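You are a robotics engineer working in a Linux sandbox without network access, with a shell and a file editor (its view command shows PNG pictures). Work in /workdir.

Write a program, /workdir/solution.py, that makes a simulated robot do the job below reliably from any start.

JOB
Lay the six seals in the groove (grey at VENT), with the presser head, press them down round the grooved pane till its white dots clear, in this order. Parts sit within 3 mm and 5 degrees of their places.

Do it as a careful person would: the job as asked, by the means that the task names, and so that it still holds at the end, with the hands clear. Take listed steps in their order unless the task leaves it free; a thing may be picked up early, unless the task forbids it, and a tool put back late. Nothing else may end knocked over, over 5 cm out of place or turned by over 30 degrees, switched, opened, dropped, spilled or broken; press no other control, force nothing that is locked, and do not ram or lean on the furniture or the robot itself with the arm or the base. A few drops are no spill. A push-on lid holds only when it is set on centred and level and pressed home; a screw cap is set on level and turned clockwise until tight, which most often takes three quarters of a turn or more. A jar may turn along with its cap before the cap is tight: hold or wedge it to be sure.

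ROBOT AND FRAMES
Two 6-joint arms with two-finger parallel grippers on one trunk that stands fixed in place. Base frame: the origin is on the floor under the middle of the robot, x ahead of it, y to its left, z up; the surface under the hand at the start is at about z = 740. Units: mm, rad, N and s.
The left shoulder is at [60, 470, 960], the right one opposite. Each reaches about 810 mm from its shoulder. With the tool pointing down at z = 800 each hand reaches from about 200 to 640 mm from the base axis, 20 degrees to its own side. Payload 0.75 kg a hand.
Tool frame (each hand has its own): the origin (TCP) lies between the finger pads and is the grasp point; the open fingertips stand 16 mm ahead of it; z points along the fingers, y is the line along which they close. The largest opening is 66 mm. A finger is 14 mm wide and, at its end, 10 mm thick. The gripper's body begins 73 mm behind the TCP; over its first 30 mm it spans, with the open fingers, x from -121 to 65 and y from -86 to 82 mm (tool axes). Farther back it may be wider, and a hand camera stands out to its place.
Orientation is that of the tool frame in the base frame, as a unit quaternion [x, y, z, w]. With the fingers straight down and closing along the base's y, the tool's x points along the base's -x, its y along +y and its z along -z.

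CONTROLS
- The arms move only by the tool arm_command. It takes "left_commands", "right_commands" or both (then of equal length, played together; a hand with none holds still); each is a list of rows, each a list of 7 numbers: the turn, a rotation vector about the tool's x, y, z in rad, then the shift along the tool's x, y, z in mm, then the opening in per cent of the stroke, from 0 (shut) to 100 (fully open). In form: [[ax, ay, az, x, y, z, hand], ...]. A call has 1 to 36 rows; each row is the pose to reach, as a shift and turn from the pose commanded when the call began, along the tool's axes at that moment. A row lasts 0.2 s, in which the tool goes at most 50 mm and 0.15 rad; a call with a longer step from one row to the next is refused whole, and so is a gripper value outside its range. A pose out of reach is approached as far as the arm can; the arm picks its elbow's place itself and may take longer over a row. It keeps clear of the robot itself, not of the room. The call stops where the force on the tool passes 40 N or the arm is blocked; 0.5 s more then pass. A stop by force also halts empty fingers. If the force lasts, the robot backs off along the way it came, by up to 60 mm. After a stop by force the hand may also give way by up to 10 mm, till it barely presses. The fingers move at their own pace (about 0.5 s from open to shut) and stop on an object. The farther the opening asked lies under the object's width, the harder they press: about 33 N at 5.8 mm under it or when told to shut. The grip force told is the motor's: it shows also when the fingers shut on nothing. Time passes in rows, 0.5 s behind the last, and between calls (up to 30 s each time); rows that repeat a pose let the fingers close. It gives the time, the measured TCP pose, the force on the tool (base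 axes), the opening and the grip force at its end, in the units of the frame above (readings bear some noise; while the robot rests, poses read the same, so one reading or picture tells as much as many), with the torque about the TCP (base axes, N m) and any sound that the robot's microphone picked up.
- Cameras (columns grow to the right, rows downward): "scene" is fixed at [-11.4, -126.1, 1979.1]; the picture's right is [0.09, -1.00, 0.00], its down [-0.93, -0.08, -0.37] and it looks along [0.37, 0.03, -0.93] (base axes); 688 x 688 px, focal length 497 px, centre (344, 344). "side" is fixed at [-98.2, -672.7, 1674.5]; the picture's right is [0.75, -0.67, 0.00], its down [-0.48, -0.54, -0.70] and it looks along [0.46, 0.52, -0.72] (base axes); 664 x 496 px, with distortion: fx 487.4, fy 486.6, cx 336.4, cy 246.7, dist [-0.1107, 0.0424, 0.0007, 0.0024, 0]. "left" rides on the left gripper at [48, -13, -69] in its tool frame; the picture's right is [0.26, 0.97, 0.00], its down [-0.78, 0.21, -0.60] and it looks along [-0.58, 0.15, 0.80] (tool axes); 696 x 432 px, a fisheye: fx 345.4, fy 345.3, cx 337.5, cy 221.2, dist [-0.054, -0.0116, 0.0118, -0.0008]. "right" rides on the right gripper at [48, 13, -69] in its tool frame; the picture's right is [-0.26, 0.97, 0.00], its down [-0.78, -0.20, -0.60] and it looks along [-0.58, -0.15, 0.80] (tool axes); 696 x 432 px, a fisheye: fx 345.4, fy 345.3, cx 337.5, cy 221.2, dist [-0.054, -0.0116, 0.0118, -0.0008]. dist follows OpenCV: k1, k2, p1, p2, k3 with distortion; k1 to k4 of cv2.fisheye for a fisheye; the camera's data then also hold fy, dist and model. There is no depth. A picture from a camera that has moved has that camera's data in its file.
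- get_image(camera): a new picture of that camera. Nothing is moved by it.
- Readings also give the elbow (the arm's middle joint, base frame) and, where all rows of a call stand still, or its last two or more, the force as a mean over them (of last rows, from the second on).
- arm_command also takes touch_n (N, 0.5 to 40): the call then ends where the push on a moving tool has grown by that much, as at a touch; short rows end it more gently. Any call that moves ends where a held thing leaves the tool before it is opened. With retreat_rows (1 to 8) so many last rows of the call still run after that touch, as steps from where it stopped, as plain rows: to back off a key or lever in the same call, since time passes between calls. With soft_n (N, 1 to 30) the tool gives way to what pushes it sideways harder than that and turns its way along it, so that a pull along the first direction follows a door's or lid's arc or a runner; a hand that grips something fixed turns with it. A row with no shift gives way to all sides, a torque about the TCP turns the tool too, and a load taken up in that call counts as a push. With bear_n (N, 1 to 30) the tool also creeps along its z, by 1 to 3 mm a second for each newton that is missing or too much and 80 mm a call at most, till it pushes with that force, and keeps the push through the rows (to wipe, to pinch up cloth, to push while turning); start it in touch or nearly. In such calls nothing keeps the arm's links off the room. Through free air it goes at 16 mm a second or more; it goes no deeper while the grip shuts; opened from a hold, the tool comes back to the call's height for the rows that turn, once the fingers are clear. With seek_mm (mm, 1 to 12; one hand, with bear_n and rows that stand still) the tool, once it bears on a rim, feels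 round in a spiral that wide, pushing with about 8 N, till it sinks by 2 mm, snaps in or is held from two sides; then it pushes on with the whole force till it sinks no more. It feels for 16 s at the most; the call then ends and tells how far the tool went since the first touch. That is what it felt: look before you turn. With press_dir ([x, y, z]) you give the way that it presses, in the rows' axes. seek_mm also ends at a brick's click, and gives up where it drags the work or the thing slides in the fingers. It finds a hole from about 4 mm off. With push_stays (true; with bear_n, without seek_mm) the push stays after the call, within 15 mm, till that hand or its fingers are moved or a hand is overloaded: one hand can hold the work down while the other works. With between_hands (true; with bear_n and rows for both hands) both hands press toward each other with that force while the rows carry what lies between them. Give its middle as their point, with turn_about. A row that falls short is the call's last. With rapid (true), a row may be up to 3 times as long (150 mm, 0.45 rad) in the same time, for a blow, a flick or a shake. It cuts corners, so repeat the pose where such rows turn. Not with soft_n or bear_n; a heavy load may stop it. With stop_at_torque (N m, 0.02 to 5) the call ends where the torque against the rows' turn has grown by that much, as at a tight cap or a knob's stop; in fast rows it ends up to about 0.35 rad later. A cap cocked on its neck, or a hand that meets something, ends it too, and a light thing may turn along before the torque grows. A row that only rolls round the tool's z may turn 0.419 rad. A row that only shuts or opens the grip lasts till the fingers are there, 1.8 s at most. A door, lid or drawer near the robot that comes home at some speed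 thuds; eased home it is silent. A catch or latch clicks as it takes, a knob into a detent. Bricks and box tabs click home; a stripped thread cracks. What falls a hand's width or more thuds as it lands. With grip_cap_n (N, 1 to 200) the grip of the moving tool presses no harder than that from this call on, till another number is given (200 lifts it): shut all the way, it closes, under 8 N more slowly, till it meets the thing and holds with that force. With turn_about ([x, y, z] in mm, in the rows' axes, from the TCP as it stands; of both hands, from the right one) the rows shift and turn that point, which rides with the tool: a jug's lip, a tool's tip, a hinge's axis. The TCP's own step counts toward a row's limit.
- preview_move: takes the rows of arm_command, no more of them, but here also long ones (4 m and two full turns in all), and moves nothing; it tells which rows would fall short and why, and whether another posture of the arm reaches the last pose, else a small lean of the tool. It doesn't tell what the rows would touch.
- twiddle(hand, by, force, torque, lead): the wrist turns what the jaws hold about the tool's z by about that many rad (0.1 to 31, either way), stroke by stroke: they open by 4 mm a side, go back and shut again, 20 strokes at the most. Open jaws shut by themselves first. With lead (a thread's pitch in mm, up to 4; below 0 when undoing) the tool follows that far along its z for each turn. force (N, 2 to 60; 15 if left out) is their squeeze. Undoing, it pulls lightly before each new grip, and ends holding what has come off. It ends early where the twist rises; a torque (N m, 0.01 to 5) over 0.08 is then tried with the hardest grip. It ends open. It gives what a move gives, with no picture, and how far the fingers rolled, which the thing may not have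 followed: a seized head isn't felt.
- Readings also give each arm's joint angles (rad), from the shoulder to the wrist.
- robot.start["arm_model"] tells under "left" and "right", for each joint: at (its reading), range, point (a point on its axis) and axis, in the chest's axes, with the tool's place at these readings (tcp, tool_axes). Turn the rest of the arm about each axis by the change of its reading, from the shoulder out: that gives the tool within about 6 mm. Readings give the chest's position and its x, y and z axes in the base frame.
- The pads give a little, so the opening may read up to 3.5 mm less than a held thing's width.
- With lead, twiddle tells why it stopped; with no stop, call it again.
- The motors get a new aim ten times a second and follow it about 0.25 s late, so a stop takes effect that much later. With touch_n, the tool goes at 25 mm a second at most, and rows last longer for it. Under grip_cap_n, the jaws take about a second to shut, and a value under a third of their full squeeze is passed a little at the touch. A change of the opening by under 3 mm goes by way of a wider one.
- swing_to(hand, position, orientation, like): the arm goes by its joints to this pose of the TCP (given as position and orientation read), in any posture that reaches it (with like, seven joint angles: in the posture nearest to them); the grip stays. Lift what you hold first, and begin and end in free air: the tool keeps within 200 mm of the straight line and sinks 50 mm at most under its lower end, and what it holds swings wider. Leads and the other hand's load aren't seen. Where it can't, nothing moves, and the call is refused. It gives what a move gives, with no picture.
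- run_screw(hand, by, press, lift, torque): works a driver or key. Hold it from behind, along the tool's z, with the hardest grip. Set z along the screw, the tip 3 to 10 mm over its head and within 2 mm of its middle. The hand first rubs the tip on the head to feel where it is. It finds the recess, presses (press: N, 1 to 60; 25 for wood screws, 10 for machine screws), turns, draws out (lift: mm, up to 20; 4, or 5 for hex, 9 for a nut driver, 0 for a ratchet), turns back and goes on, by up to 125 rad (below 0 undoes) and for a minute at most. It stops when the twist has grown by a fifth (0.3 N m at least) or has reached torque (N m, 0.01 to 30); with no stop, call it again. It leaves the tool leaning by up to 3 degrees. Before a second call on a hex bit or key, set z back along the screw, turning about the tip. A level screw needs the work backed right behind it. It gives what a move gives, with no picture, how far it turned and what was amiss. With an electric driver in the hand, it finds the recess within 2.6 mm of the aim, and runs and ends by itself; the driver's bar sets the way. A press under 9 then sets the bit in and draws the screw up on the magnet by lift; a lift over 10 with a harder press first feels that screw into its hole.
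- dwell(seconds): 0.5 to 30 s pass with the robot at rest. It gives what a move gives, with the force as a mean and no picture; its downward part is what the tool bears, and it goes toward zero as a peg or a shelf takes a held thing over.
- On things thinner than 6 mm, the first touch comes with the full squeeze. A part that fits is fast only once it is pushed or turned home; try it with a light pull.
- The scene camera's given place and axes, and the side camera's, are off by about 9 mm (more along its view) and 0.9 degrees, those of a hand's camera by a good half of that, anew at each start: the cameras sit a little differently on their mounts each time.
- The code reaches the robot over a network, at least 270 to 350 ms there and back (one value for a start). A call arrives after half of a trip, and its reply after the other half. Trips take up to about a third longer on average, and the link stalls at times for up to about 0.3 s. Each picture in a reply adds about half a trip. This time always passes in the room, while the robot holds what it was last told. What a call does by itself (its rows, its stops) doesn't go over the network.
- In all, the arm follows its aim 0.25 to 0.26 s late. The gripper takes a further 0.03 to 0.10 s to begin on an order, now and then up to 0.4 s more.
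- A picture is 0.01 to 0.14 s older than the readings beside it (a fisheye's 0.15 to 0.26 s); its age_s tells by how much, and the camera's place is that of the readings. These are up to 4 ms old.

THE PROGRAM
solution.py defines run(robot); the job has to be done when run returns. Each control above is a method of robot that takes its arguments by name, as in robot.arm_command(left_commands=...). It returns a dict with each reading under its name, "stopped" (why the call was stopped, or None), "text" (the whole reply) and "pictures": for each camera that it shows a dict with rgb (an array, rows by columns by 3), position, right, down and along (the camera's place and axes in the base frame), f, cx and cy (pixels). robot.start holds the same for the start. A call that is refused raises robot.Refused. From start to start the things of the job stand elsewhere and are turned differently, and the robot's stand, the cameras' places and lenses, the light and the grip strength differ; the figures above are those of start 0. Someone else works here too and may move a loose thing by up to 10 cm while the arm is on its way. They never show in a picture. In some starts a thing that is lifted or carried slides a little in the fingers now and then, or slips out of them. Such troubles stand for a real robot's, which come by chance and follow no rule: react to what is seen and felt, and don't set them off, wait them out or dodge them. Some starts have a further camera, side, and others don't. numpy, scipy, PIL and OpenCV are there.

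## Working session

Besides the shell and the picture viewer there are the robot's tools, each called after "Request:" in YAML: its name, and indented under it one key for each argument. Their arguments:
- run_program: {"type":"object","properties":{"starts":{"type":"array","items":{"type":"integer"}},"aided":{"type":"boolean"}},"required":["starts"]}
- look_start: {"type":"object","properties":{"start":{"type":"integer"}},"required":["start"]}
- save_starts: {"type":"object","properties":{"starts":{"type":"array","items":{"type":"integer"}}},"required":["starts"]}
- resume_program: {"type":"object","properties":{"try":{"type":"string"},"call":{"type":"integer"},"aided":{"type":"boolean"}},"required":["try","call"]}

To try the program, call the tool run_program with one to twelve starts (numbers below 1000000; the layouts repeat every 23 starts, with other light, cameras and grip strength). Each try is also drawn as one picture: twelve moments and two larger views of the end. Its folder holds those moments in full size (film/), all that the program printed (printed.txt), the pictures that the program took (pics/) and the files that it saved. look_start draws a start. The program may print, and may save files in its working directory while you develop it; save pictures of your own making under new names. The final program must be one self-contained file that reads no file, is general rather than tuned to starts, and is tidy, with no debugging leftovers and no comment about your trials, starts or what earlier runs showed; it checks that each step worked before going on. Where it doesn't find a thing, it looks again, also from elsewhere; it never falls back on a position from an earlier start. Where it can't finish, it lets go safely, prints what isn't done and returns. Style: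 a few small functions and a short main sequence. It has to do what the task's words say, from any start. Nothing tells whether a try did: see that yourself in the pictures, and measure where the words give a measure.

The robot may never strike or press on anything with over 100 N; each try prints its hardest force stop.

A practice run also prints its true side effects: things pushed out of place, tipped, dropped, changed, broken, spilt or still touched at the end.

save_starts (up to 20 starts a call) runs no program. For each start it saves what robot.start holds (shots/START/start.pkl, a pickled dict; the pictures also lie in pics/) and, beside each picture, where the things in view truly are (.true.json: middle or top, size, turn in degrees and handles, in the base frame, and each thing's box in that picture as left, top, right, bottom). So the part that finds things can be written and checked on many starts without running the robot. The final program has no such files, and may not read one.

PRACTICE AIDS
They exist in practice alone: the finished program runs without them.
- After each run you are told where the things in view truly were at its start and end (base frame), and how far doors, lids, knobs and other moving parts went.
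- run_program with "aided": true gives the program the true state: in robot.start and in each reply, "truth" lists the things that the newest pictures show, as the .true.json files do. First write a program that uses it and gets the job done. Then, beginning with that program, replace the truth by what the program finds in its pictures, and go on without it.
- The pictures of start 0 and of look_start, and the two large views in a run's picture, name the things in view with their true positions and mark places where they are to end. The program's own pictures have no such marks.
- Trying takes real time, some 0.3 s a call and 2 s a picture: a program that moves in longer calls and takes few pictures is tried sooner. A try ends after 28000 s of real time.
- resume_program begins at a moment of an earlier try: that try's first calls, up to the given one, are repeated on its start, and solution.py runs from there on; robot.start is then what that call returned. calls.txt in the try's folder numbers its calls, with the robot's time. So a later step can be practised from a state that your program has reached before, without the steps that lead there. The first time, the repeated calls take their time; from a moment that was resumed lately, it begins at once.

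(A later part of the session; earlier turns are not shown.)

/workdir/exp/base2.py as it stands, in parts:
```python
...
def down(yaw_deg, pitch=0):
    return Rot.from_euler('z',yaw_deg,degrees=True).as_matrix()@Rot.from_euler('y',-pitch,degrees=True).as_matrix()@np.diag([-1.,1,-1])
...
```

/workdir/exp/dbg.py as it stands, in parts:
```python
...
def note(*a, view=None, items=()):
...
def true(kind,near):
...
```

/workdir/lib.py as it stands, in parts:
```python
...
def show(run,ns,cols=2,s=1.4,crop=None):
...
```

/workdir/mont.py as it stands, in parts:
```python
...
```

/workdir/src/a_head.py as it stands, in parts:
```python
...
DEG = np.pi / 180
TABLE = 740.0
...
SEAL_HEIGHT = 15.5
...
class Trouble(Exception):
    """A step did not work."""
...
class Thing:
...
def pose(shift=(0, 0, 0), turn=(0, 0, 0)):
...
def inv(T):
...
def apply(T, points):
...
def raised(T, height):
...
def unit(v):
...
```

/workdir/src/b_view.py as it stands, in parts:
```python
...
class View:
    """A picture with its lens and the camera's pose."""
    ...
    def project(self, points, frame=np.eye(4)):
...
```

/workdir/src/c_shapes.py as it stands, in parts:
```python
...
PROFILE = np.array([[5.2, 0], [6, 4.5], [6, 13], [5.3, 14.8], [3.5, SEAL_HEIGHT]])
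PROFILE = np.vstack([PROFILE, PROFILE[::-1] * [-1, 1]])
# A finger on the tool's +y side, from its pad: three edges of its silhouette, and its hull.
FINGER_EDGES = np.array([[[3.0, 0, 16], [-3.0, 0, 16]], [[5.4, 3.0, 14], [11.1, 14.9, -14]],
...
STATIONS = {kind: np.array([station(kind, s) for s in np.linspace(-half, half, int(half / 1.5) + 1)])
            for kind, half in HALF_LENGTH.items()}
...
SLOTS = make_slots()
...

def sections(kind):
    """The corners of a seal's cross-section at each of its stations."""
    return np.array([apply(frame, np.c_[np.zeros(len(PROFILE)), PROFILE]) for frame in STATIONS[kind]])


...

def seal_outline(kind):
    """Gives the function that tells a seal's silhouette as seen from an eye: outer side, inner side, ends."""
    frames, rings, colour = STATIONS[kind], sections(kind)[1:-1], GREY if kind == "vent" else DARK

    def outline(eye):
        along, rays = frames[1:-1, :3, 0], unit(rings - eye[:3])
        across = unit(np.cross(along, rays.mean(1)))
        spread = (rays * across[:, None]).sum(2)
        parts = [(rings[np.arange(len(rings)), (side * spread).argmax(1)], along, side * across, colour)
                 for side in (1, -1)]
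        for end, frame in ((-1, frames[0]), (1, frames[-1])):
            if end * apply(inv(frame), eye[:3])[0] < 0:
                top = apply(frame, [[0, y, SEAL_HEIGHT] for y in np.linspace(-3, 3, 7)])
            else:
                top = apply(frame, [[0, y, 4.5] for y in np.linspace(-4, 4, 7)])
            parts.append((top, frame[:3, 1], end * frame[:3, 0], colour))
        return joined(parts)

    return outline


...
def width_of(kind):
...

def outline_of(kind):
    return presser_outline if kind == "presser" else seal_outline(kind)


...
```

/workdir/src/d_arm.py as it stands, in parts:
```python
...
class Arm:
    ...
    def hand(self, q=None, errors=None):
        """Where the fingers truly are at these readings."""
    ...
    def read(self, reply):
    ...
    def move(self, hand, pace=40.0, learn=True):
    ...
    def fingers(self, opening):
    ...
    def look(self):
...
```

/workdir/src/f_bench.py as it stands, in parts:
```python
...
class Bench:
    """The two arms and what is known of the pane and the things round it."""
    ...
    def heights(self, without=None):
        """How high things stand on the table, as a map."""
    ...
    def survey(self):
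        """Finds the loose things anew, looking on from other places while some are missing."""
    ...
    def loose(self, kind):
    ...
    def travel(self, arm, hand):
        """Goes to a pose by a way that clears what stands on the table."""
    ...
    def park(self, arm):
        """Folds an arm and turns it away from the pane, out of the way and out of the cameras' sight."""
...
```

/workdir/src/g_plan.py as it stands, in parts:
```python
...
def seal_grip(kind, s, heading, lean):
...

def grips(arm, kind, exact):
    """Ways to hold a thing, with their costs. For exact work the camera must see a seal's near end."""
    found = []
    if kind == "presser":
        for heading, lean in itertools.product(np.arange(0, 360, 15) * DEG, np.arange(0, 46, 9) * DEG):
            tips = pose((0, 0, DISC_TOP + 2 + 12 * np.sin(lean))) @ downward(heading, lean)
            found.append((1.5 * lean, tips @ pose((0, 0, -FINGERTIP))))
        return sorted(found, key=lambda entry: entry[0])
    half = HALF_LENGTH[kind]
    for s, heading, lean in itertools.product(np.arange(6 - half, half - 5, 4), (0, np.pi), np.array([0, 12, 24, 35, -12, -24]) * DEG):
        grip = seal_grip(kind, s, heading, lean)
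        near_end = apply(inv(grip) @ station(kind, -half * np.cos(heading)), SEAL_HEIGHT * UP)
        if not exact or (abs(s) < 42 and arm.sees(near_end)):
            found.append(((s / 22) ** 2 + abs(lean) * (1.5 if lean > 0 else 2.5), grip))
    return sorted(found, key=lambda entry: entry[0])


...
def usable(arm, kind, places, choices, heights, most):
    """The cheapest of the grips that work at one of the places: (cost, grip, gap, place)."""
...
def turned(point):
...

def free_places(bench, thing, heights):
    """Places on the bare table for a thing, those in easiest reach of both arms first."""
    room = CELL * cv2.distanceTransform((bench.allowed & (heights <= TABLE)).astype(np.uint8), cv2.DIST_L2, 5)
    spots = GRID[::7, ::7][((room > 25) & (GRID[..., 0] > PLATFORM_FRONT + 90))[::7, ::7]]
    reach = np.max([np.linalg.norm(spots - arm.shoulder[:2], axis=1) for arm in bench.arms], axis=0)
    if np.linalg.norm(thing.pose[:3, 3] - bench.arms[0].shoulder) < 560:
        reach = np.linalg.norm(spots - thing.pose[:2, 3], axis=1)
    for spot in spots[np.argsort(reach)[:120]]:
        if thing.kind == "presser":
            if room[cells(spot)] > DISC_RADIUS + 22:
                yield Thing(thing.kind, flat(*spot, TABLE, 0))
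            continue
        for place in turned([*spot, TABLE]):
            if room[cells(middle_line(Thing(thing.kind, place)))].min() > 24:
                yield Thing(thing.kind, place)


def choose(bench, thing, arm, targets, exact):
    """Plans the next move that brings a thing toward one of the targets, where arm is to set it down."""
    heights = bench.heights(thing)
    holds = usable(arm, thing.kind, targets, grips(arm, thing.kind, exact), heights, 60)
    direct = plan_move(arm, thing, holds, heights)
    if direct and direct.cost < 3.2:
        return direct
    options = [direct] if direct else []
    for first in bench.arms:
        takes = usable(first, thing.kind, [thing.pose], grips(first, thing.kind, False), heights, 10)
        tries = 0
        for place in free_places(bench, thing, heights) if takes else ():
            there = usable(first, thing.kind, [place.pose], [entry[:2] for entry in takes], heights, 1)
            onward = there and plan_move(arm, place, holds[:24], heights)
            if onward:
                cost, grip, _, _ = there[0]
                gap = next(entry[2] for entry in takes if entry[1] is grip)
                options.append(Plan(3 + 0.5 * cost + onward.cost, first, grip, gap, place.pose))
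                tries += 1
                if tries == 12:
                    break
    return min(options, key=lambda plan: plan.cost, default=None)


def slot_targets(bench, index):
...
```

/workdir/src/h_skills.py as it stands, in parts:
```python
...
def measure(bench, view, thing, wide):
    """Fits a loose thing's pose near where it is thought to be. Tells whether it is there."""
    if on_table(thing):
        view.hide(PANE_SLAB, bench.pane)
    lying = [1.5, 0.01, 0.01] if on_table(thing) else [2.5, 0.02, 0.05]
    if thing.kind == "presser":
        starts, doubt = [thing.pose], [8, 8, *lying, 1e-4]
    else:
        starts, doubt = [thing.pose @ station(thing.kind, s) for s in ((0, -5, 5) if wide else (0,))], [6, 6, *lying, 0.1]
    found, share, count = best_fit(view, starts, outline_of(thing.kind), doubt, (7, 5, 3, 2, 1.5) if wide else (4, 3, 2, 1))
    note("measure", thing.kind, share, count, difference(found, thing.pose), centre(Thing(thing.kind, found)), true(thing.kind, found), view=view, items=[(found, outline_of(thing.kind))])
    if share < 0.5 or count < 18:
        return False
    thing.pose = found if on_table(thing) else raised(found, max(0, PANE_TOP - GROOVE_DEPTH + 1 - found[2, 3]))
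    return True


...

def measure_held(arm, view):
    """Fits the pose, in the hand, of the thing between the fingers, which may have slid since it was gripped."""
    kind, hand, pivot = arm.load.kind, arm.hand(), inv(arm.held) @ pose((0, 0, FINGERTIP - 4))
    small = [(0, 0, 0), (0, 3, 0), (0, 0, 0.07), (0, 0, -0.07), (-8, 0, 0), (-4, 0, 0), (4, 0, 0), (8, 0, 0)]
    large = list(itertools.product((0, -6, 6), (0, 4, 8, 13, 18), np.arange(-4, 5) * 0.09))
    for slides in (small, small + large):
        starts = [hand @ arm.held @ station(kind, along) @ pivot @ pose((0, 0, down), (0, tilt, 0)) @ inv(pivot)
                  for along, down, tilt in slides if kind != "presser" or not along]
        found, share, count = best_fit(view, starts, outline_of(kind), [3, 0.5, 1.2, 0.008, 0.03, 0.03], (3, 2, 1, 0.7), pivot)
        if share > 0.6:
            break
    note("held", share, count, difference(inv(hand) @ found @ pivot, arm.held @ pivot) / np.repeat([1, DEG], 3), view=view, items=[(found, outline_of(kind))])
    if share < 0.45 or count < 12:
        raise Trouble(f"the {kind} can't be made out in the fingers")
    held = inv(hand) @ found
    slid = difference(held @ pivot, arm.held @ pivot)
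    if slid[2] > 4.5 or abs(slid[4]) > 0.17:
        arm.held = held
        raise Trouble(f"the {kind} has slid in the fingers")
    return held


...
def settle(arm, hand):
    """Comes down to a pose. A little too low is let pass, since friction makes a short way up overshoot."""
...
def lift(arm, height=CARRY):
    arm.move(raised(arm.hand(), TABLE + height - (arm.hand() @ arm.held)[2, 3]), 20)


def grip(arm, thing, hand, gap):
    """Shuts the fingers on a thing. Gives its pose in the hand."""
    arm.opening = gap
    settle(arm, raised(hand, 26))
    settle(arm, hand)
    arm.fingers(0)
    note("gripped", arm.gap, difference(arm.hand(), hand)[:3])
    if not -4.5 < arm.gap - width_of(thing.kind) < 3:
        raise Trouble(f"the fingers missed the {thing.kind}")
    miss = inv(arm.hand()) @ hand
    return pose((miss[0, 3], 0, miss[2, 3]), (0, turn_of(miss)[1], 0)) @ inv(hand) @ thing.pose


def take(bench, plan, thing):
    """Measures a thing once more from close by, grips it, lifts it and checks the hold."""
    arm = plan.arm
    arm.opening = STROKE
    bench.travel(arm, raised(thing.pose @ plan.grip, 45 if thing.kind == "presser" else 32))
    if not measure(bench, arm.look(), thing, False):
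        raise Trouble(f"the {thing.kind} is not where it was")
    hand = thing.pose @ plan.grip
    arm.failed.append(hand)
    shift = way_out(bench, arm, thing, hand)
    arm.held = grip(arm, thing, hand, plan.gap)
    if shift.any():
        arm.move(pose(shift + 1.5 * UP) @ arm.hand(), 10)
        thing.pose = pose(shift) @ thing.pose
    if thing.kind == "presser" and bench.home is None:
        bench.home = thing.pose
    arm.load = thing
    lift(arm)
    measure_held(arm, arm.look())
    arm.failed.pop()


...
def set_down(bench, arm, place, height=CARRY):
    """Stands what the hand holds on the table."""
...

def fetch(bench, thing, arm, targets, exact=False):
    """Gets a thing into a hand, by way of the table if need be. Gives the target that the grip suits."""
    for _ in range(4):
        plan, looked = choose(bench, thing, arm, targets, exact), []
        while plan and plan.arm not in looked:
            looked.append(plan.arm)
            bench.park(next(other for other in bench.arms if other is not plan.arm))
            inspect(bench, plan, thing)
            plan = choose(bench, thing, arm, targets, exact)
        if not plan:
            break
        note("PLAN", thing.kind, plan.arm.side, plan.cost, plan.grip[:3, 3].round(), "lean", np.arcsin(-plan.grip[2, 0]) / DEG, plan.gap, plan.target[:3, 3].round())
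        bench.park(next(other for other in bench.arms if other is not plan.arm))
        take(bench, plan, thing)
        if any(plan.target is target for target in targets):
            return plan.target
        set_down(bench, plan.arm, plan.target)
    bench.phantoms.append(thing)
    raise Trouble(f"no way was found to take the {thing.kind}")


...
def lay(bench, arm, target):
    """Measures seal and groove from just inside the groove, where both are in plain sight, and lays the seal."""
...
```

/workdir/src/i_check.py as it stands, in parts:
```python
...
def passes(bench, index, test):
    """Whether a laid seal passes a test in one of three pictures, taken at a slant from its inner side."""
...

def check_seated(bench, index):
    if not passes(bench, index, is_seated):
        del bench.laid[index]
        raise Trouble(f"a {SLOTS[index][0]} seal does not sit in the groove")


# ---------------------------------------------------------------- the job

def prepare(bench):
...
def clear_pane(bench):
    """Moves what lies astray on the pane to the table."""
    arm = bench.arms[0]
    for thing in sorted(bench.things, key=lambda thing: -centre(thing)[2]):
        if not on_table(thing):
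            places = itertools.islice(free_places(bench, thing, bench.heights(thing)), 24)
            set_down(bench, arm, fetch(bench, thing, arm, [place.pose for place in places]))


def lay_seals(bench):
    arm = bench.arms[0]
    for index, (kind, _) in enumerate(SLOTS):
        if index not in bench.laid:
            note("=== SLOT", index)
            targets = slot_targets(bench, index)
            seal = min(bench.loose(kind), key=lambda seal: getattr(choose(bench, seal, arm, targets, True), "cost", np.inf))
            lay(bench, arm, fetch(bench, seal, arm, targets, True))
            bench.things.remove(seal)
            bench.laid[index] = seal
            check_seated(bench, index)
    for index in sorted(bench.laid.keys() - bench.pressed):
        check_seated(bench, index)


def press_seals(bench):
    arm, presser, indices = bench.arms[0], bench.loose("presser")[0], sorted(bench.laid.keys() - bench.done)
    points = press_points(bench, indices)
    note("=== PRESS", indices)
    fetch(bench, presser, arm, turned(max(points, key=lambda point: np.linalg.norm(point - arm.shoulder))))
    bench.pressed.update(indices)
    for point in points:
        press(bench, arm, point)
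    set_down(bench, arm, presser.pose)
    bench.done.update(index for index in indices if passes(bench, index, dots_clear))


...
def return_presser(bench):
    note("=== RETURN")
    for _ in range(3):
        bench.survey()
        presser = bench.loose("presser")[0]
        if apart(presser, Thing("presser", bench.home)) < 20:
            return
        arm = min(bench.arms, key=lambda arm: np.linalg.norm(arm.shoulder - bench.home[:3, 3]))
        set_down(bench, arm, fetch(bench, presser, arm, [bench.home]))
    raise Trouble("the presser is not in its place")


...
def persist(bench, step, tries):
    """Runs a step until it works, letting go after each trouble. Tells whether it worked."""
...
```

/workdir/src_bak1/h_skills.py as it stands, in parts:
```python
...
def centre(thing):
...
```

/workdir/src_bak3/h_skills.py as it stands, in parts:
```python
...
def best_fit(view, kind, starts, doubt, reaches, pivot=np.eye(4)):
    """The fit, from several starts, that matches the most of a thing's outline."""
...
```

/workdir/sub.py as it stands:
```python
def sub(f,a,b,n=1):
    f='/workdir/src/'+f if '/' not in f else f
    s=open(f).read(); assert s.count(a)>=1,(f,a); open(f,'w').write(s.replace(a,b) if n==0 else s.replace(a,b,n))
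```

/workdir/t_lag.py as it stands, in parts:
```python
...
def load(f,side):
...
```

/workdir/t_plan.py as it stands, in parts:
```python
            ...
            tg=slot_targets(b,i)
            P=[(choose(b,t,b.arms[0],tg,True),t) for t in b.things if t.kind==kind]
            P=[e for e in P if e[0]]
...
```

```bash
cd /workdir && export OMP_NUM_THREADS=1 OPENBLAS_NUM_THREADS=1; git mv 2>/dev/null; mv src/i_check.py src/j_check.py; cat > src/i_turn.py <<'E'
# ---------------------------------------------------------------- turning a seal that has fallen over
# A turn is the seal's new frame in its old one, and how far from its middle the second hand grips it.

HALF_TURN = pose((0, 0, SEAL_HEIGHT), (0, np.pi, 0)), -19
QUARTER_TURN = pose((0, SEAL_HEIGHT / 2, 6), (np.pi / 2, 0, 0)), 19


def passing_grip(kind, s, way):
    return seal_grip(kind, s * way, np.pi * (way < 0), 30 * DEG)


def back(hand, far):
    return hand @ pose((0, 0, -far))


def meeting(giver, give, taker, receive):
    """A pose in the air for a seal, at which both hands hold it easily, each from its own side."""
    def cost(air):
        strain = giver.strain(air @ give)
        if strain < np.inf:
            strain += giver.strain(back(air @ give, 70)) + sum(taker.strain(back(air @ receive, far)) for far in (0, 70))
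        return strain + (air @ give - air @ receive)[:3, 2] @ unit(giver.shoulder - taker.shoulder)

    middle = (giver.shoulder + taker.shoulder) / 2
    turns = Rotation.from_euler("zyz", DEG * np.mgrid[:360:20, 10:180:20, :360:20].reshape(3, -1).T).as_rotvec()
    return min((pose(middle + shift, turn) for shift in ([270, 0, -30], [270, 0, 40], [210, 0, -10]) for turn in turns), key=cost)


def withdraw(arm):
    arm.load = None
    arm.fingers(30)
    arm.move(back(arm.hand(), 70), 15, learn=False)


def turn_over(bench, seal, turn, s):
    """Passes a seal to the other hand, which grips it from another side and stands it on the table."""
    (giver, taker), places = bench.arms, some_places(bench, seal)
    fetch(bench, seal, giver, places, [(0, passing_grip(seal.kind, -19, way)) for way in (1, -1)])
    receive = passing_grip(seal.kind, -s, -np.sign(inv(giver.held)[0, 2])) @ pose((0, 0, 2))
    landings = usable(taker, seal.kind, places, [(0, receive)], bench.heights(seal), 1)
    if not landings:
        raise Trouble(f"there is no room to turn the {seal.kind} over")
    air = meeting(giver, inv(giver.held), taker, turn @ receive)
    bench.travel(giver, back(air @ inv(giver.held), 70))
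    taker.opening = 40
    bench.travel(taker, back(air @ turn @ receive, 70))
    try:
        giver.move(air @ inv(giver.held), 15)
        offered = Thing(seal.kind, giver.hand() @ measure_held(giver, giver.look()) @ turn)
        note("OFFERED", centre(offered), view=taker.look(), items=[(offered.pose, outline_of(seal.kind))])
        taker.held = grip(taker, offered, back(offered.pose @ receive, 26), offered.pose @ receive, 40)
    except Trouble:
        withdraw(taker)
        bench.park(taker)
        raise
    taker.load, seal.pose = seal, landings[0][3]
    withdraw(giver)
    taker.move(back(taker.hand(), 70), 15)
    bench.park(giver)
    set_down(bench, taker, seal.pose)


E
python - <<'E'
from sub import sub
sub('c_shapes.py','''PROFILE = np.vstack([PROFILE, PROFILE[::-1] * [-1, 1]])
''','''SIDE_PROFILE = np.array([[6, 0], [SEAL_HEIGHT / 2, 1.6], [SEAL_HEIGHT / 2, 10.4], [6, 12]])     # of a seal on its side
''')
sub('c_shapes.py','''def sections(kind):
    """The corners of a seal's cross-section at each of its stations."""
    return np.array([apply(frame, np.c_[np.zeros(len(PROFILE)), PROFILE]) for frame in STATIONS[kind]])
''','''def sections(kind, profile=PROFILE):
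    """The corners of a seal's cross-section at each of its stations."""
    corners = [[0, side * y, z] for y, z in profile for side in (1, -1)]
    return np.array([apply(frame, corners) for frame in STATIONS[kind]])
''')
sub('c_shapes.py','def seal_outline(kind):','def seal_outline(kind, profile=PROFILE):')
sub('c_shapes.py','sections(kind)[1:-1]','sections(kind, profile)[1:-1]')
sub('c_shapes.py','[[0, y, SEAL_HEIGHT] for y in np.linspace(-3, 3, 7)]','[[0, y, profile[-1, 1]] for y in np.linspace(-3, 3, 7)]')
sub('c_shapes.py','[[0, y, 4.5] for y in np.linspace(-4, 4, 7)]','[[0, y, profile[1, 1]] for y in np.linspace(-4, 4, 7)]')
sub('c_shapes.py','''def outline_of(kind):
    return presser_outline if kind == "presser" else seal_outline(kind)
''','''def outline_of(kind, on_side=False):
    return presser_outline if kind == "presser" else seal_outline(kind, SIDE_PROFILE if on_side else PROFILE)
''')
sub('h_skills.py','''    found, share, count = best_fit(view, starts, outline_of(thing.kind), doubt, (7, 5, 3, 2, 1.5) if wide else (4, 3, 2, 1))
''','''    fits = [best_fit(view, starts, outline_of(thing.kind, on_side), doubt, (7, 5, 3, 2, 1.5) if wide else (4, 3, 2, 1))
            for on_side in {False, thing.kind in ("straight", "vent")}]
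    found, share, count = max(fits, key=lambda found: found[1] * found[2])
    note("fits", [(round(f[1], 2), f[2], f[0][2, 3].round(1)) for f in fits])
''')
sub('h_skills.py','''def measure_held(arm, view):''','''def holds_on_side(arm):
    return arm.load.kind != "presser" and arm.gap > 13.3


def measure_held(arm, view):''')
sub('h_skills.py','''best_fit(view, starts, outline_of(kind), [3, 0.5, 1.2, 0.008, 0.03, 0.03], (3, 2, 1, 0.7), pivot)''','''best_fit(view, starts, outline_of(kind, holds_on_side(arm)),
                                       [3, 0.5, 1.2, 0.008, 0.03, 0.03], (3, 2, 1, 0.7), pivot)''')
sub('h_skills.py','(0, 4, 8, 13, 18)','(0, -4, 4, 8, 13, 18)')
sub('h_skills.py','''    arm.move(raised(arm.hand(), TABLE + height - (arm.hand() @ arm.held)[2, 3]), 20)''','''    arm.move(raised(arm.hand(), max(0, TABLE + height - (arm.hand() @ arm.held)[2, 3])), 20)''')
sub('h_skills.py','''def grip(arm, thing, hand, gap):
    """Shuts the fingers on a thing. Gives its pose in the hand."""
    arm.opening = gap
    settle(arm, raised(hand, 26))
''','''def grip(arm, thing, before, hand, gap):
    """Goes by way of before to hand, and shuts the fingers on a thing. Gives its pose in the hand."""
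    arm.opening = gap
    settle(arm, before)
''')
sub('h_skills.py','if not -4.5 < arm.gap - width_of(thing.kind) < 3:','if abs(arm.gap - width_of(thing.kind)) > 4.5:')
sub('h_skills.py','grip(arm, thing, hand, plan.gap)','grip(arm, thing, raised(hand, 26), hand, plan.gap)')
sub('h_skills.py','def fetch(bench, thing, arm, targets, exact=False):','def fetch(bench, thing, arm, targets, choices):')
sub('h_skills.py','choose(bench, thing, arm, targets, exact)','choose(bench, thing, arm, targets, choices)',0)
sub('g_plan.py','def choose(bench, thing, arm, targets, exact):','def choose(bench, thing, arm, targets, choices):')
sub('g_plan.py','where arm is to set it down."""','where arm is to set it down with one of these grips."""')
sub('g_plan.py','targets, grips(arm, thing.kind, exact), heights, 60)','targets, choices, heights, 60)')
sub('g_plan.py','def grips(arm, kind, exact):','def grips(arm, kind, exact=False):')
sub('g_plan.py','grips(first, thing.kind, False)','grips(first, thing.kind)')
sub('g_plan.py','''def choose(''','''def some_places(bench, thing):
    return [place.pose for place in itertools.islice(free_places(bench, thing, bench.heights(thing)), 48)]


def choose(''')
sub('g_plan.py','''    if np.linalg.norm(thing.pose[:3, 3] - bench.arms[0].shoulder) < 560:
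        reach = np.linalg.norm(spots - thing.pose[:2, 3], axis=1)
''','''    if np.linalg.norm(thing.pose[:3, 3] - bench.arms[0].shoulder) < 560 and not shared:
        reach = np.linalg.norm(spots - thing.pose[:2, 3], axis=1)
''')
sub('g_plan.py','''def free_places(bench, thing, heights):
    """Places on the bare table for a thing, those in easiest reach of both arms first."""''','''def free_places(bench, thing, heights, shared=False):
    """Places on the bare table for a thing: the nearest first, or those in easiest reach of both arms if need be."""''')
sub('g_plan.py','''def some_places(bench, thing):
    return [place.pose for place in itertools.islice(free_places(bench, thing, bench.heights(thing)), 48)]''','''def some_places(bench, thing, shared=False):
    return [place.pose for place in itertools.islice(free_places(bench, thing, bench.heights(thing), shared), 48)]''')
sub('i_turn.py','some_places(bench, seal)','some_places(bench, seal, shared=True)')
sub('j_check.py','''            places = itertools.islice(free_places(bench, thing, bench.heights(thing)), 24)
            set_down(bench, arm, fetch(bench, thing, arm, [place.pose for place in places]))
''','''            set_down(bench, arm, fetch(bench, thing, arm, some_places(bench, thing), grips(arm, thing.kind)))
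''')
s=open('src/j_check.py').read()
a=s.index('def check_seated'); b=s.index('# ---------------------------------------------------------------- the job')
s=s[:a]+s[b:]
a=s.index('def lay_seals'); b=s.index('def press_seals')
s=s[:a]+'''def lay_seal(bench, index):
    """Lays a seal and checks it. One that lies on its side or won't go in has fallen over, and is turned."""
    arm, kind, targets = bench.arms[0], SLOTS[index][0], slot_targets(bench, index)
    choices = grips(arm, kind, exact=True)
    seal = min(bench.loose(kind), key=lambda seal: getattr(choose(bench, seal, arm, targets, choices), "cost", np.inf))
    note("=== SLOT", index)
    for _ in range(4):
        target = fetch(bench, seal, arm, targets, choices)
        if holds_on_side(arm):
            set_down(bench, arm, seal.pose)
            turn_over(bench, seal, *QUARTER_TURN)
            continue
        lay(bench, arm, target)
        bench.laid[index] = seal
        if passes(bench, index, is_seated):
            bench.things.remove(seal)
            return
        del bench.laid[index]
        turn_over(bench, seal, *HALF_TURN)
    raise Trouble(f"a {kind} seal does not go into the groove")


def lay_seals(bench):
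    for index in range(len(SLOTS)):
        if index not in bench.laid:
            lay_seal(bench, index)
    for index in sorted(bench.laid.keys() - bench.pressed):
        if not passes(bench, index, is_seated):
            raise Trouble(f"a {bench.laid.pop(index).kind} seal has come out of the groove")


'''+s[b:]
open('src/j_check.py','w').write(s)
sub('j_check.py','''    fetch(bench, presser, arm, turned(max(points, key=lambda point: np.linalg.norm(point - arm.shoulder))))''','''    farthest = max(points, key=lambda point: np.linalg.norm(point - arm.shoulder))
    fetch(bench, presser, arm, turned(farthest), grips(arm, "presser"))''')
sub('j_check.py','fetch(bench, presser, arm, [bench.home]))','fetch(bench, presser, arm, [bench.home], grips(arm, "presser")))')
sub('/workdir/t_plan.py','choose(b,t,b.arms[0],tg,True)','choose(b,t,b.arms[0],tg,grips(b.arms[0],kind,True))')
E
cat > exp/e13.py <<'E'
def run(robot):
    bench = Bench(robot)
    prepare(bench)
    bench.survey()
    for kind, turn in (("corner", HALF_TURN), ("straight", QUARTER_TURN), ("vent", HALF_TURN), ("straight", QUARTER_TURN)):
        def step(bench):
            seal = min(bench.loose(kind), key=lambda t: np.linalg.norm(centre(t)[:2] - [320, 0]))
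            note("=== TURN", kind)
            turn_over(bench, seal, *turn)
            bench.survey()
            note("=== AFTER", true(kind, seal.pose))
        persist(bench, step, 2)
E
./mk.sh exp/e13.py
```

```text
(no output)
```

Request:
run_program:
  starts: [43,44]
  aided: true

```text
start 43: the program ran to its end; ended at 588 s after 193 calls; force stops 0; side effects: none; picture: runs/024_start43/film.png
truly, at the start (base frame, mm): corner seal middle [408.0, 77.0, 748.0], turned 148.0 degrees; corner seal middle [527.0, 635.0, 748.0], turned 110.0 degrees; corner seal middle [353.0, 534.0, 748.0], turned 174.0 degrees; corner seal middle [336.0, 7.0, 748.0], turned 144.0 degrees; straight seal middle [321.0, -79.0, 748.0], turned -22.0 degrees; vent seal middle [271.0, 632.0, 748.0], turned 16.0 degrees; presser head middle [457.0, -56.0, 769.0], turned -58.0 degrees; grooved pane middle [343.0, 295.0, 766.0], turned -90.0 degrees; seal leaflet middle [691.0, 295.0, 873.0], turned -90.0 degrees
truly, at the end (base frame, mm): corner seal middle [408.0, 77.0, 748.0], turned 148.0 degrees; corner seal middle [527.0, 635.0, 748.0], turned 110.0 degrees; corner seal middle [353.0, 534.0, 748.0], turned 174.0 degrees; corner seal middle [279.0, 15.0, 748.0], turned -62.0 degrees; straight seal middle [268.0, -61.0, 748.0], turned -59.0 degrees; vent seal middle [358.0, 16.0, 748.0], turned -60.0 degrees; presser head middle [457.0, -56.0, 769.0], turned -58.0 degrees; grooved pane middle [343.0, 295.0, 766.0], turned -90.0 degrees

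start 44: the program ran to its end; ended at 587 s after 200 calls; force stops 0; side effects: none; picture: runs/024_start44/film.png
truly, at the start (base frame, mm): corner seal middle [451.0, 66.0, 748.0], turned -72.0 degrees; corner seal middle [538.0, 515.0, 748.0], turned -23.0 degrees; corner seal middle [330.0, 504.0, 748.0], turned 17.0 degrees; corner seal middle [275.0, 151.0, 748.0], turned 105.0 degrees; straight seal middle [337.0, -12.0, 748.0], turned 34.0 degrees; vent seal middle [345.0, 648.0, 748.0], turned -123.0 degrees; presser head middle [594.0, -32.0, 769.0], turned -162.0 degrees; grooved pane middle [413.0, 295.0, 766.0], turned -90.0 degrees; seal leaflet middle [762.0, 295.0, 873.0], turned -90.0 degrees
truly, at the end (base frame, mm):
```

```bash
cd /workdir && export OMP_NUM_THREADS=1 OPENBLAS_NUM_THREADS=1; for s in 43 44; do sed -n '/=== TURN/,$p' runs/024_start$s/out.txt | grep -E "===|PLAN|gripped|held|OFFER|fits|STOP|TROUB" | cut -c1-150; echo; done; python -c "
from lib import *
import re
r='runs/024_start43'
ns=[int(m) for m in re.findall(r'\[v(\d+)\] OFFERED',open(r+'/out.txt').read())]
show(r,ns,2,1.3)"
```

```text
#32 t90  === TURN corner
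#35 t115  fits [(np.float64(1.0), 92, np.float64(739.8))]
#35 t115  PLAN corner left 1.21 [-26.   5.  22.] lean 30.00 36.00 [270.   3. 740.]
#37 t120  fits [(np.float64(0.93), 85, np.float64(740.2))]
#42 t128  gripped 11.40 [0.1  0.77 0.49]
#44 t131 [v13] held 0.98 49 [-1.04 -0.25  2.15 -0.12  0.29 -3.66]
#49 t158 [v14] held 0.78 39 [ 0.07 -0.05  2.05  0.01  0.53 -2.94]
#50 t158 [v15] OFFERED [314.4   12.14 994.97]
#56 t170  gripped 12.20 [ 0.16 -0.52 -1.1 ]
#64 t192 [v16] held 0.82 54 [ 0.69 -0.08 -1.65 -2.05  0.74 -3.16]
#71 t209  === AFTER TRUE [279.0, 15.0, 748.0] yaw -62.0 tilt 180 z [740.0, 756.0]
#71 t209  === TURN straight
#74 t224  fits [(np.float64(1.0), 74, np.float64(739.5)), (np.float64(0.11), 8, np.float64(739.9))]
#74 t224  PLAN straight left 0.00 [27. -0. 22.] lean 30.00 36.00 [354.  24. 740.]
#76 t229  fits [(np.float64(1.0), 75, np.float64(739.4)), (np.float64(0.27), 20, np.float64(739.2))]
#79 t234  gripped 10.90 [ 1.59 -1.65  0.46]
#81 t237 [v19] held 1.00 49 [-1.29 -0.49 -0.59  0.21  1.05 -0.32]
#85 t266 [v20] held 0.63 32 [-0.43 -0.22 -0.43 -0.02  3.35 -1.09]
#86 t266 [v21] OFFERED [323.43   8.6  993.34]
#92 t289  gripped 14.30 [1.29 0.53 0.9 ]
#99 t309 [v22] held 0.86 43 [ 1.56 -0.75 -3.8   0.01 -1.52 -0.15]
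#106 t327  === AFTER TRUE [266.0, -57.0, 746.0] yaw -60.0 tilt 90 z [740.0, 752.0]
#106 t327  === TURN vent
#108 t336  fits [(np.float64(1.0), 77, np.float64(739.8)), (np.float64(0.6), 46, np.float64(738.2))]
#108 t336  PLAN vent left 0.99 [27. -0. 22.] lean 30.00 36.00 [354.  24. 740.]
#110 t341  fits [(np.float64(1.0), 76, np.float64(740.7)), (np.float64(0.72), 53, np.float64(734.9))]
#113 t347  gripped 10.60 [-0.05 -0.23 -0.29]
#115 t349 [v25] held 0.58 29 [ 1.04  0.    0.62  0.29  1.1  -0.41]
#119 t385 [v26] held 0.81 39 [-2.42 -0.1   2.26  0.15  0.32 -0.72]
#120 t385 [v27] OFFERED [325.65  16.97 987.2 ]
#125 t396  gripped 11.20 [ 0.03 -1.07  0.69]
#133 t418 [v28] held 0.77 33 [-10.69   0.29   3.18  -0.11   0.29   0.44]
#140 t436  === AFTER TRUE [358.0, 16.0, 748.0] yaw -60.0 tilt 180 z [740.0, 756.0]
#140 t436  === TURN straight
#143 t453  fits [(np.float64(0.65), 48, np.float64(741.2)), (np.float64(1.0), 76, np.float64(739.9))]
#143 t453  PLAN straight right 3.00 [-0.  0. 22.] lean 0.00 36.00 [ 270. -102.  740.]
#145 t464  fits [(np.float64(0.19), 12, np.float64(739.7)), (np.float64(1.0), 71, np.float64(739.7))]
#149 t471  gripped 14.30 [-0.29 -0.07  0.25]
#151 t474 [v31] held 1.00 46 [ 0.01 -0.28  0.05  0.04 -0.09  0.01]
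#153 t478 [v32] held 1.00 46 [-0.05 -0.26  0.08  0.05 -0.19 -0.03]
#162 t504  fits [(np.float64(0.87), 73, np.float64(741.6)), (np.float64(0.99), 83, np.float64(740.4))]
#162 t504  PLAN straight left 0.00 [27. -0. 22.] lean 30.00 36.00 [333. -60. 740.]
#164 t508  fits [(np.float64(0.76), 61, np.float64(746.1)), (np.float64(1.0), 76, np.float64(740.0))]
#167 t514  gripped 14.10 [ 0.51 -0.5   0.68]
#169 t516 [v35] held 0.83 44 [ 0.12  0.25  0.18 -0.07 -0.13 -0.17]
#173 t539 [v36] held 0.70 37 [ 0.45  0.15  0.26 -0.03  1.4   0.09]
#174 t539 [v37] OFFERED [322.37   8.86 990.15]
#179 t550  gripped 11.00 [-0.79 -0.22 -0.31]
#186 t570 [v38] held 1.00 42 [-4.3  -0.29 -0.79 -0.12  0.28  1.07]
#193 t587  === AFTER TRUE [268.0, -61.0, 748.0] yaw -59.0 tilt 180 z [740.0, 756.0]

#33 t94  === TURN corner
#36 t118  fits [(np.float64(0.96), 87, np.float64(740.1))]
#36 t118  PLAN corner left 1.14 [26.  5. 22.] lean 30.00 36.00 [312.  45. 740.]
#38 t123  fits [(np.float64(0.91), 75, np.float64(740.6))]
#42 t130  gripped 11.60 [-0.07  1.8  -0.13]
#45 t133 [v13] held 0.91 39 [-0.33  0.38  1.4  -0.04  0.12  1.79]
#51 t160 [v14] held 0.82 37 [ 0.57  0.24  0.77 -0.09  0.19  1.7 ]
#52 t160 [v15] OFFERED [325.86  19.85 997.28]
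#57 t172  gripped 12.20 [-1.04  0.56 -1.51]
#64 t194 [v16] held 0.90 38 [-7.35 -0.78 -0.24  0.08  0.97 -3.75]
#71 t212  === AFTER TRUE [318.0, 64.0, 748.0] yaw -1.0 tilt 180 z [740.0, 756.0]
#71 t212  === TURN straight
#74 t227  fits [(np.float64(1.0), 77, np.float64(739.9)), (np.float64(0.2), 16, np.float64(739.8))]
#74 t227  PLAN straight left 0.00 [27. -0. 22.] lean 30.00 36.00 [291. -18. 740.]
#77 t237  fits [(np.float64(1.0), 84, np.float64(740.6)), (np.float64(0.1), 8, np.float64(739.8))]
#82 t246  gripped 10.90 [ 0.65 -0.37  1.13]
#84 t248 [v19] held 0.90 45 [ 1.27 -0.02 -0.87  0.01  2.36 -0.91]
#88 t274 [v20] held 0.66 33 [ 1.43 -0.04 -0.77 -0.01  2.87 -1.04]
#89 t274 [v21] OFFERED [324.52   8.92 989.15]
#94 t285  gripped 14.40 [-0.12 -0.18 -1.74]
#101 t306 [v22] held 0.69 34 [ 0.43 -0.93 -2.62  0.01 -0.57  0.5 ]
#108 t324  === AFTER TRUE [299.0, 0.0, 746.0] yaw 150.0 tilt 90 z [740.0, 752.0]
#108 t324  === TURN vent
#111 t337  fits [(np.float64(1.0), 84, np.float64(740.3)), (np.float64(0.33), 28, np.float64(738.6))]
#111 t337  PLAN vent left 0.02 [27. -0. 22.] lean 30.00 36.00 [396.   3. 740.]
#113 t341  fits [(np.float64(0.95), 80, np.float64(740.9)), (np.float64(0.35), 29, np.float64(735.8))]
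#116 t348  gripped 10.90 [-0.27 -0.21 -0.23]
#118 t350 [v25] held 0.67 33 [ 0.19 -0.31  0.16 -0.08  2.65 -1.22]
#124 t383 [v26] held 0.98 48 [-0.43 -0.53  0.03  0.1   0.72 -0.2 ]
#125 t383 [v27] OFFERED [326.79  16.27 989.39]
#132 t396  gripped 10.90 [-0.48  0.95 -0.08]
#140 t419 [v28] held 0.56 34 [-0.08 -1.8  10.03  0.84 21.05  3.06]
#147 t448  === AFTER TRUE [278.0, -60.0, 748.0] yaw 123.0 tilt 180 z [740.0, 756.0]
#147 t448  === TURN straight
#150 t462  fits [(np.float64(0.19), 16, np.float64(738.8)), (np.float64(1.0), 84, np.float64(741.0))]
#150 t462  PLAN straight left 3.00 [ 0. -0. 22.] lean 0.00 36.00 [333.   3. 740.]
#152 t467  fits [(np.float64(0.04), 3, np.float64(740.7)), (np.float64(1.0), 79, np.float64(740.9))]
#156 t475  gripped 14.00 [ 0.51  1.49 -2.04]
#158 t477 [v31] held 1.00 52 [-0.22  0.16  0.19 -0.03 -0.24 -0.21]
#161 t485 [v32] held 0.78 42 [-0.27  0.52  2.04  0.02  0.28 -0.29]
#168 t502  fits [(np.float64(0.74), 62, np.float64(741.3)), (np.float64(0.97), 77, np.float64(740.2))]
#168 t502  PLAN straight left 0.00 [-27.   0.  22.] lean 30.00 36.00 [333.   3. 740.]
#170 t507  fits [(np.float64(0.81), 68, np.float64(745.5)), (np.float64(1.0), 84, np.float64(740.8))]
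#173 t513  gripped 14.20 [ 1.42 -1.17  0.14]
#175 t515 [v35] held 0.98 50 [-0.49 -0.06  0.36  0.02 -0.16  0.16]
#180 t540 [v36] held 0.96 48 [-0.24 -0.06  0.31  0.04  0.12  0.18]
#181 t540 [v37] OFFERED [336.31   9.23 923.39]
#186 t551  gripped 11.50 [ 0.99 -1.59 -1.23]
#193 t568 [v38] held 0.74 34 [-3.7  -0.13 -0.4   0.13  2.92  1.75]
#200 t586  === AFTER TRUE [305.0, 1.0, 750.0] yaw -29.0 tilt 178 z [740.0, 760.0]
```

View /workdir/v/a.png

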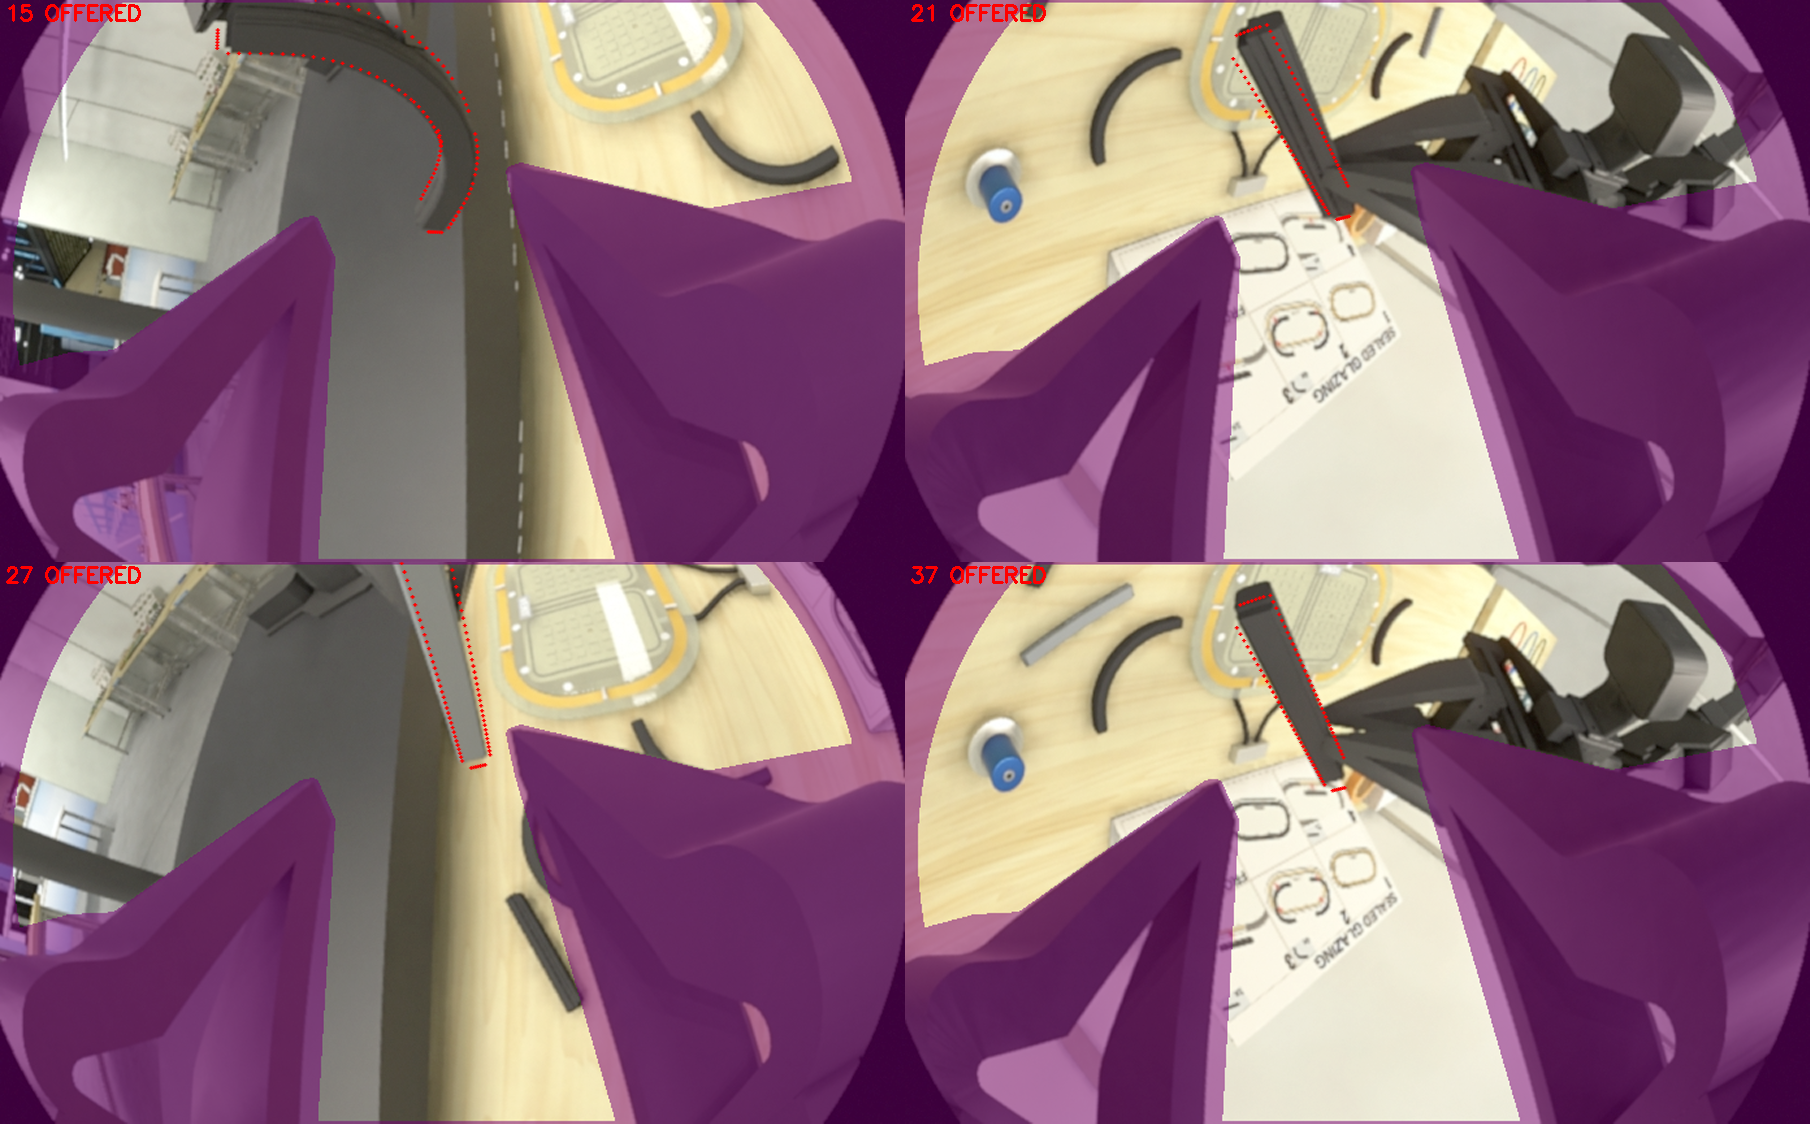

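```bash
cd /workdir && export OMP_NUM_THREADS=1 OPENBLAS_NUM_THREADS=1; sed -n '/^#132 /,/^#147 /p;/^#186 /,$p' runs/024_start44/out.txt | cut -c1-230; python -c "
from lib import *
r='runs/024_start44'
show(r,[28,38],2,1.3)
a=cv2.imread('v/a.png'); f=sorted(glob.glob(r+'/pics/*scene.png'))[-1]; from t_fing import pic
p=pic(f[:-4]); v=View(p); c=v.project([[310,0,745]])[0].astype(int); im=p['rgb'][c[1]-60:c[1]+60,c[0]-90:c[0]+90,::-1]
b=cv2.resize(im,None,fx=5,fy=5,interpolation=cv2.INTER_CUBIC); b=np.pad(b,((0,0),(0,a.shape[1]-b.shape[1]),(0,0))); cv2.imwrite('v/a.png',np.vstack([a,b]))"
```

```text
#132 t396  gripped 10.90 [-0.48  0.95 -0.08]
#134 t401     drive l [ 316.   82. 1059.] bow 0.00 err [-0.9  1.1  5.6] [-0.5 -0.6 -0. ] way [ -97 -202  122 -120  110   93] dq [ -1 -13   2   3   0  -4] lag [ -7 -15  -2   1  12  12] F [ 8 -9 -1] w 29.70
#135 t403     drive r [ 340.  -63. 1013.] bow 0.00 err [-0.4 -0.1  1.4] [ 0.4 -0.  -0. ] way [-129 -143   89  -74  125   23] dq [-1 -3  3  9  1 -7] lag [  1 -24  -1 -17  -2  22] F [ 9  8 -2] w 10.80
#137 t411     drive l [ 68. 763. 988.] bow 0 err [ 0.1  3.3 -2.2] [-0.6 -1.6  0.5] way [-2310   -96   -14 -1176   733 -1683] dq [-19  19 -11  29   2 -17] lag [ 11 -31  -1 -25  10  17] F [ 0 10  1] w 29.70
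#139 t419     drive r [268. -47. 830.] bow 0 err [3.7 2.7 2.3] [ 0.3 -0.6 -0.4] way [  275   279   -16  -523  -187 -3026] dq [ -1   0 -10  -5  -5   8] lag [ 6 19  0 -9 -2  4] F [ 0 -2  3] w 10.80
#140 t419 [v28] held 0.56 34 [-0.08 -1.8  10.03  0.84 21.05  3.06]
#141 t432     drive r [266. -59. 772.] bow 0.00 err [-2.9  0.8  1. ] [-0.3  0.3  0.3] way [-156  219   77  598  136 -768] dq [ 6 -3  0 -7  2 13] lag [-5 22  8  0 -1 -6] F [0 2 7] w 10.80
#142 t435     drive r [267. -56. 764.] bow 0.00 err [-1.4  3.4  3.4] [ 0.4 -0.   0.2] way [ -6  31  -7  23  -7 -39] dq [ 7 -5 -3  5  2  2] lag [-9 26  0 -8 -9 -4] F [-2  0  8] w 10.90
#144 t440     drive r [268. -58. 812.] bow 0.00 err [ 0.8 -0.6 -1.7] [-0.4 -0.1 -0. ] way [   0 -135   25  -81   31  133] dq [-1  3 -2 -7 -3  5] lag [  1 -25  10  -1   4  -1] F [ 7  8 -8] w 24.20
#146 t448     drive r [ 247. -688.  976.] bow 0 err [ -2.2   2.  -13.5] [2.4 0.6 0. ] way [-1634  -791   147 -1241   381  2318] dq [-14  29  18  20  -8 -21] lag [ 12 -34 -10 -27   8  25] F [ 7 -8  0] w 24.20
#147 t448  survey [('corner', [306.0, 61.0, 740.0]), ('corner', [535.0, 519.0, 740.0]), ('corner', [324.0, 510.0, 740.0]), ('corner', [261.0, 150.0, 740.0]), ('vent', [267.0, -57.0, 740.0]), ('straight', [288.0, 3.0, 740.0]), ('pr
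#186 t551  gripped 11.50 [ 0.99 -1.59 -1.23]
#188 t555     drive l [337.  81. 993.] bow 0.00 err [ 0.9 -2.1  5.6] [-0.6 -0.4 -0. ] way [-118 -148   60  -80  133   38] dq [  2  -4 -10   3   2   2] lag [ -4 -27  11  12   3  -2] F [10 -8 -1] w 30.20
#189 t558     drive r [350. -78. 978.] bow 0.00 err [-0.3 -0.1  2.9] [-0.1  0.3  0. ] way [-112 -172  104  -95  112   48] dq [  0  -4  -6 -12   7  19] lag [  0 -20   6  -6  -6   6] F [ 8  8 -4] w 11.40
#191 t566     drive l [ 72. 761. 984.] bow 0 err [ 4.8  1.2 -5.6] [-1.  -2.2  0. ] way [-2198  -373   196 -1046   376   384] dq [-10  20  -1  40  -3 -21] lag [  8 -33   2 -25   8  21] F [ 0 11  1] w 30.20
#192 t568     drive r [316. -11. 827.] bow 0 err [ 0.7 -0.1 -1.4] [-0.  -0.2 -0.2] way [ 214  622 -719 -635  495  706] dq [ 0  1  3 -2 -7  1] lag [  5  19 -11  -8   4   9] F [ -8 -10   2] w 11.40
#193 t568 [v38] held 0.74 34 [-3.7  -0.13 -0.4   0.13  2.92  1.75]
#194 t572     drive r [317. -11. 765.] bow 0.00 err [-0.9  1.7 -0.6] [-0.3 -0.5 -0. ] way [ -22  133  -16   66  -61 -132] dq [ 6  0 -2 -7 -6  9] lag [-6 19 -7  4  0 -6] F [-8 -9  4] w 11.40
#195 t574     drive r [319. -11. 759.] bow 0.00 err [0.4 2.1 3.4] [ 0.1 -0.3 -0.1] way [ -6  20  -2  11  -8 -19] dq [ 3 -5 -4 -2  1  6] lag [-6 24 -4  2 -4 -9] F [ -8 -10   8] w 11.40
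#197 t578     drive r [319. -12. 805.] bow 0.00 err [ 0.7 -1.1 -0.9] [-0.2 -0.  -0.1] way [  0 -97   8 -17  73  53] dq [-2  0  2 -3 -1  1] lag [  1 -28   1  -2   4   3] F [10 12 -6] w 24.20
#199 t586     drive r [ 247. -689.  978.] bow 0 err [ -2.1   0.5 -11.9] [2.2 0.2 0.1] way [-1714 -1066   858  -590    26  2025] dq [-19  26  15  23  -9 -28] lag [ 16 -31 -12 -28  13  32] F [ 7 -8  0] w 24.20
#200 t586  survey [('corner', [306.0, 61.0, 740.0]), ('corner', [535.0, 519.0, 740.0]), ('corner', [324.0, 510.0, 740.0]), ('corner', [261.0, 153.0, 740.0]), ('vent', [267.0, -57.0, 740.0]), ('straight', [294.0, 3.0, 740.0]), ('pr
#200 t586  === AFTER TRUE [305.0, 1.0, 750.0] yaw -29.0 tilt 178 z [740.0, 760.0]
```

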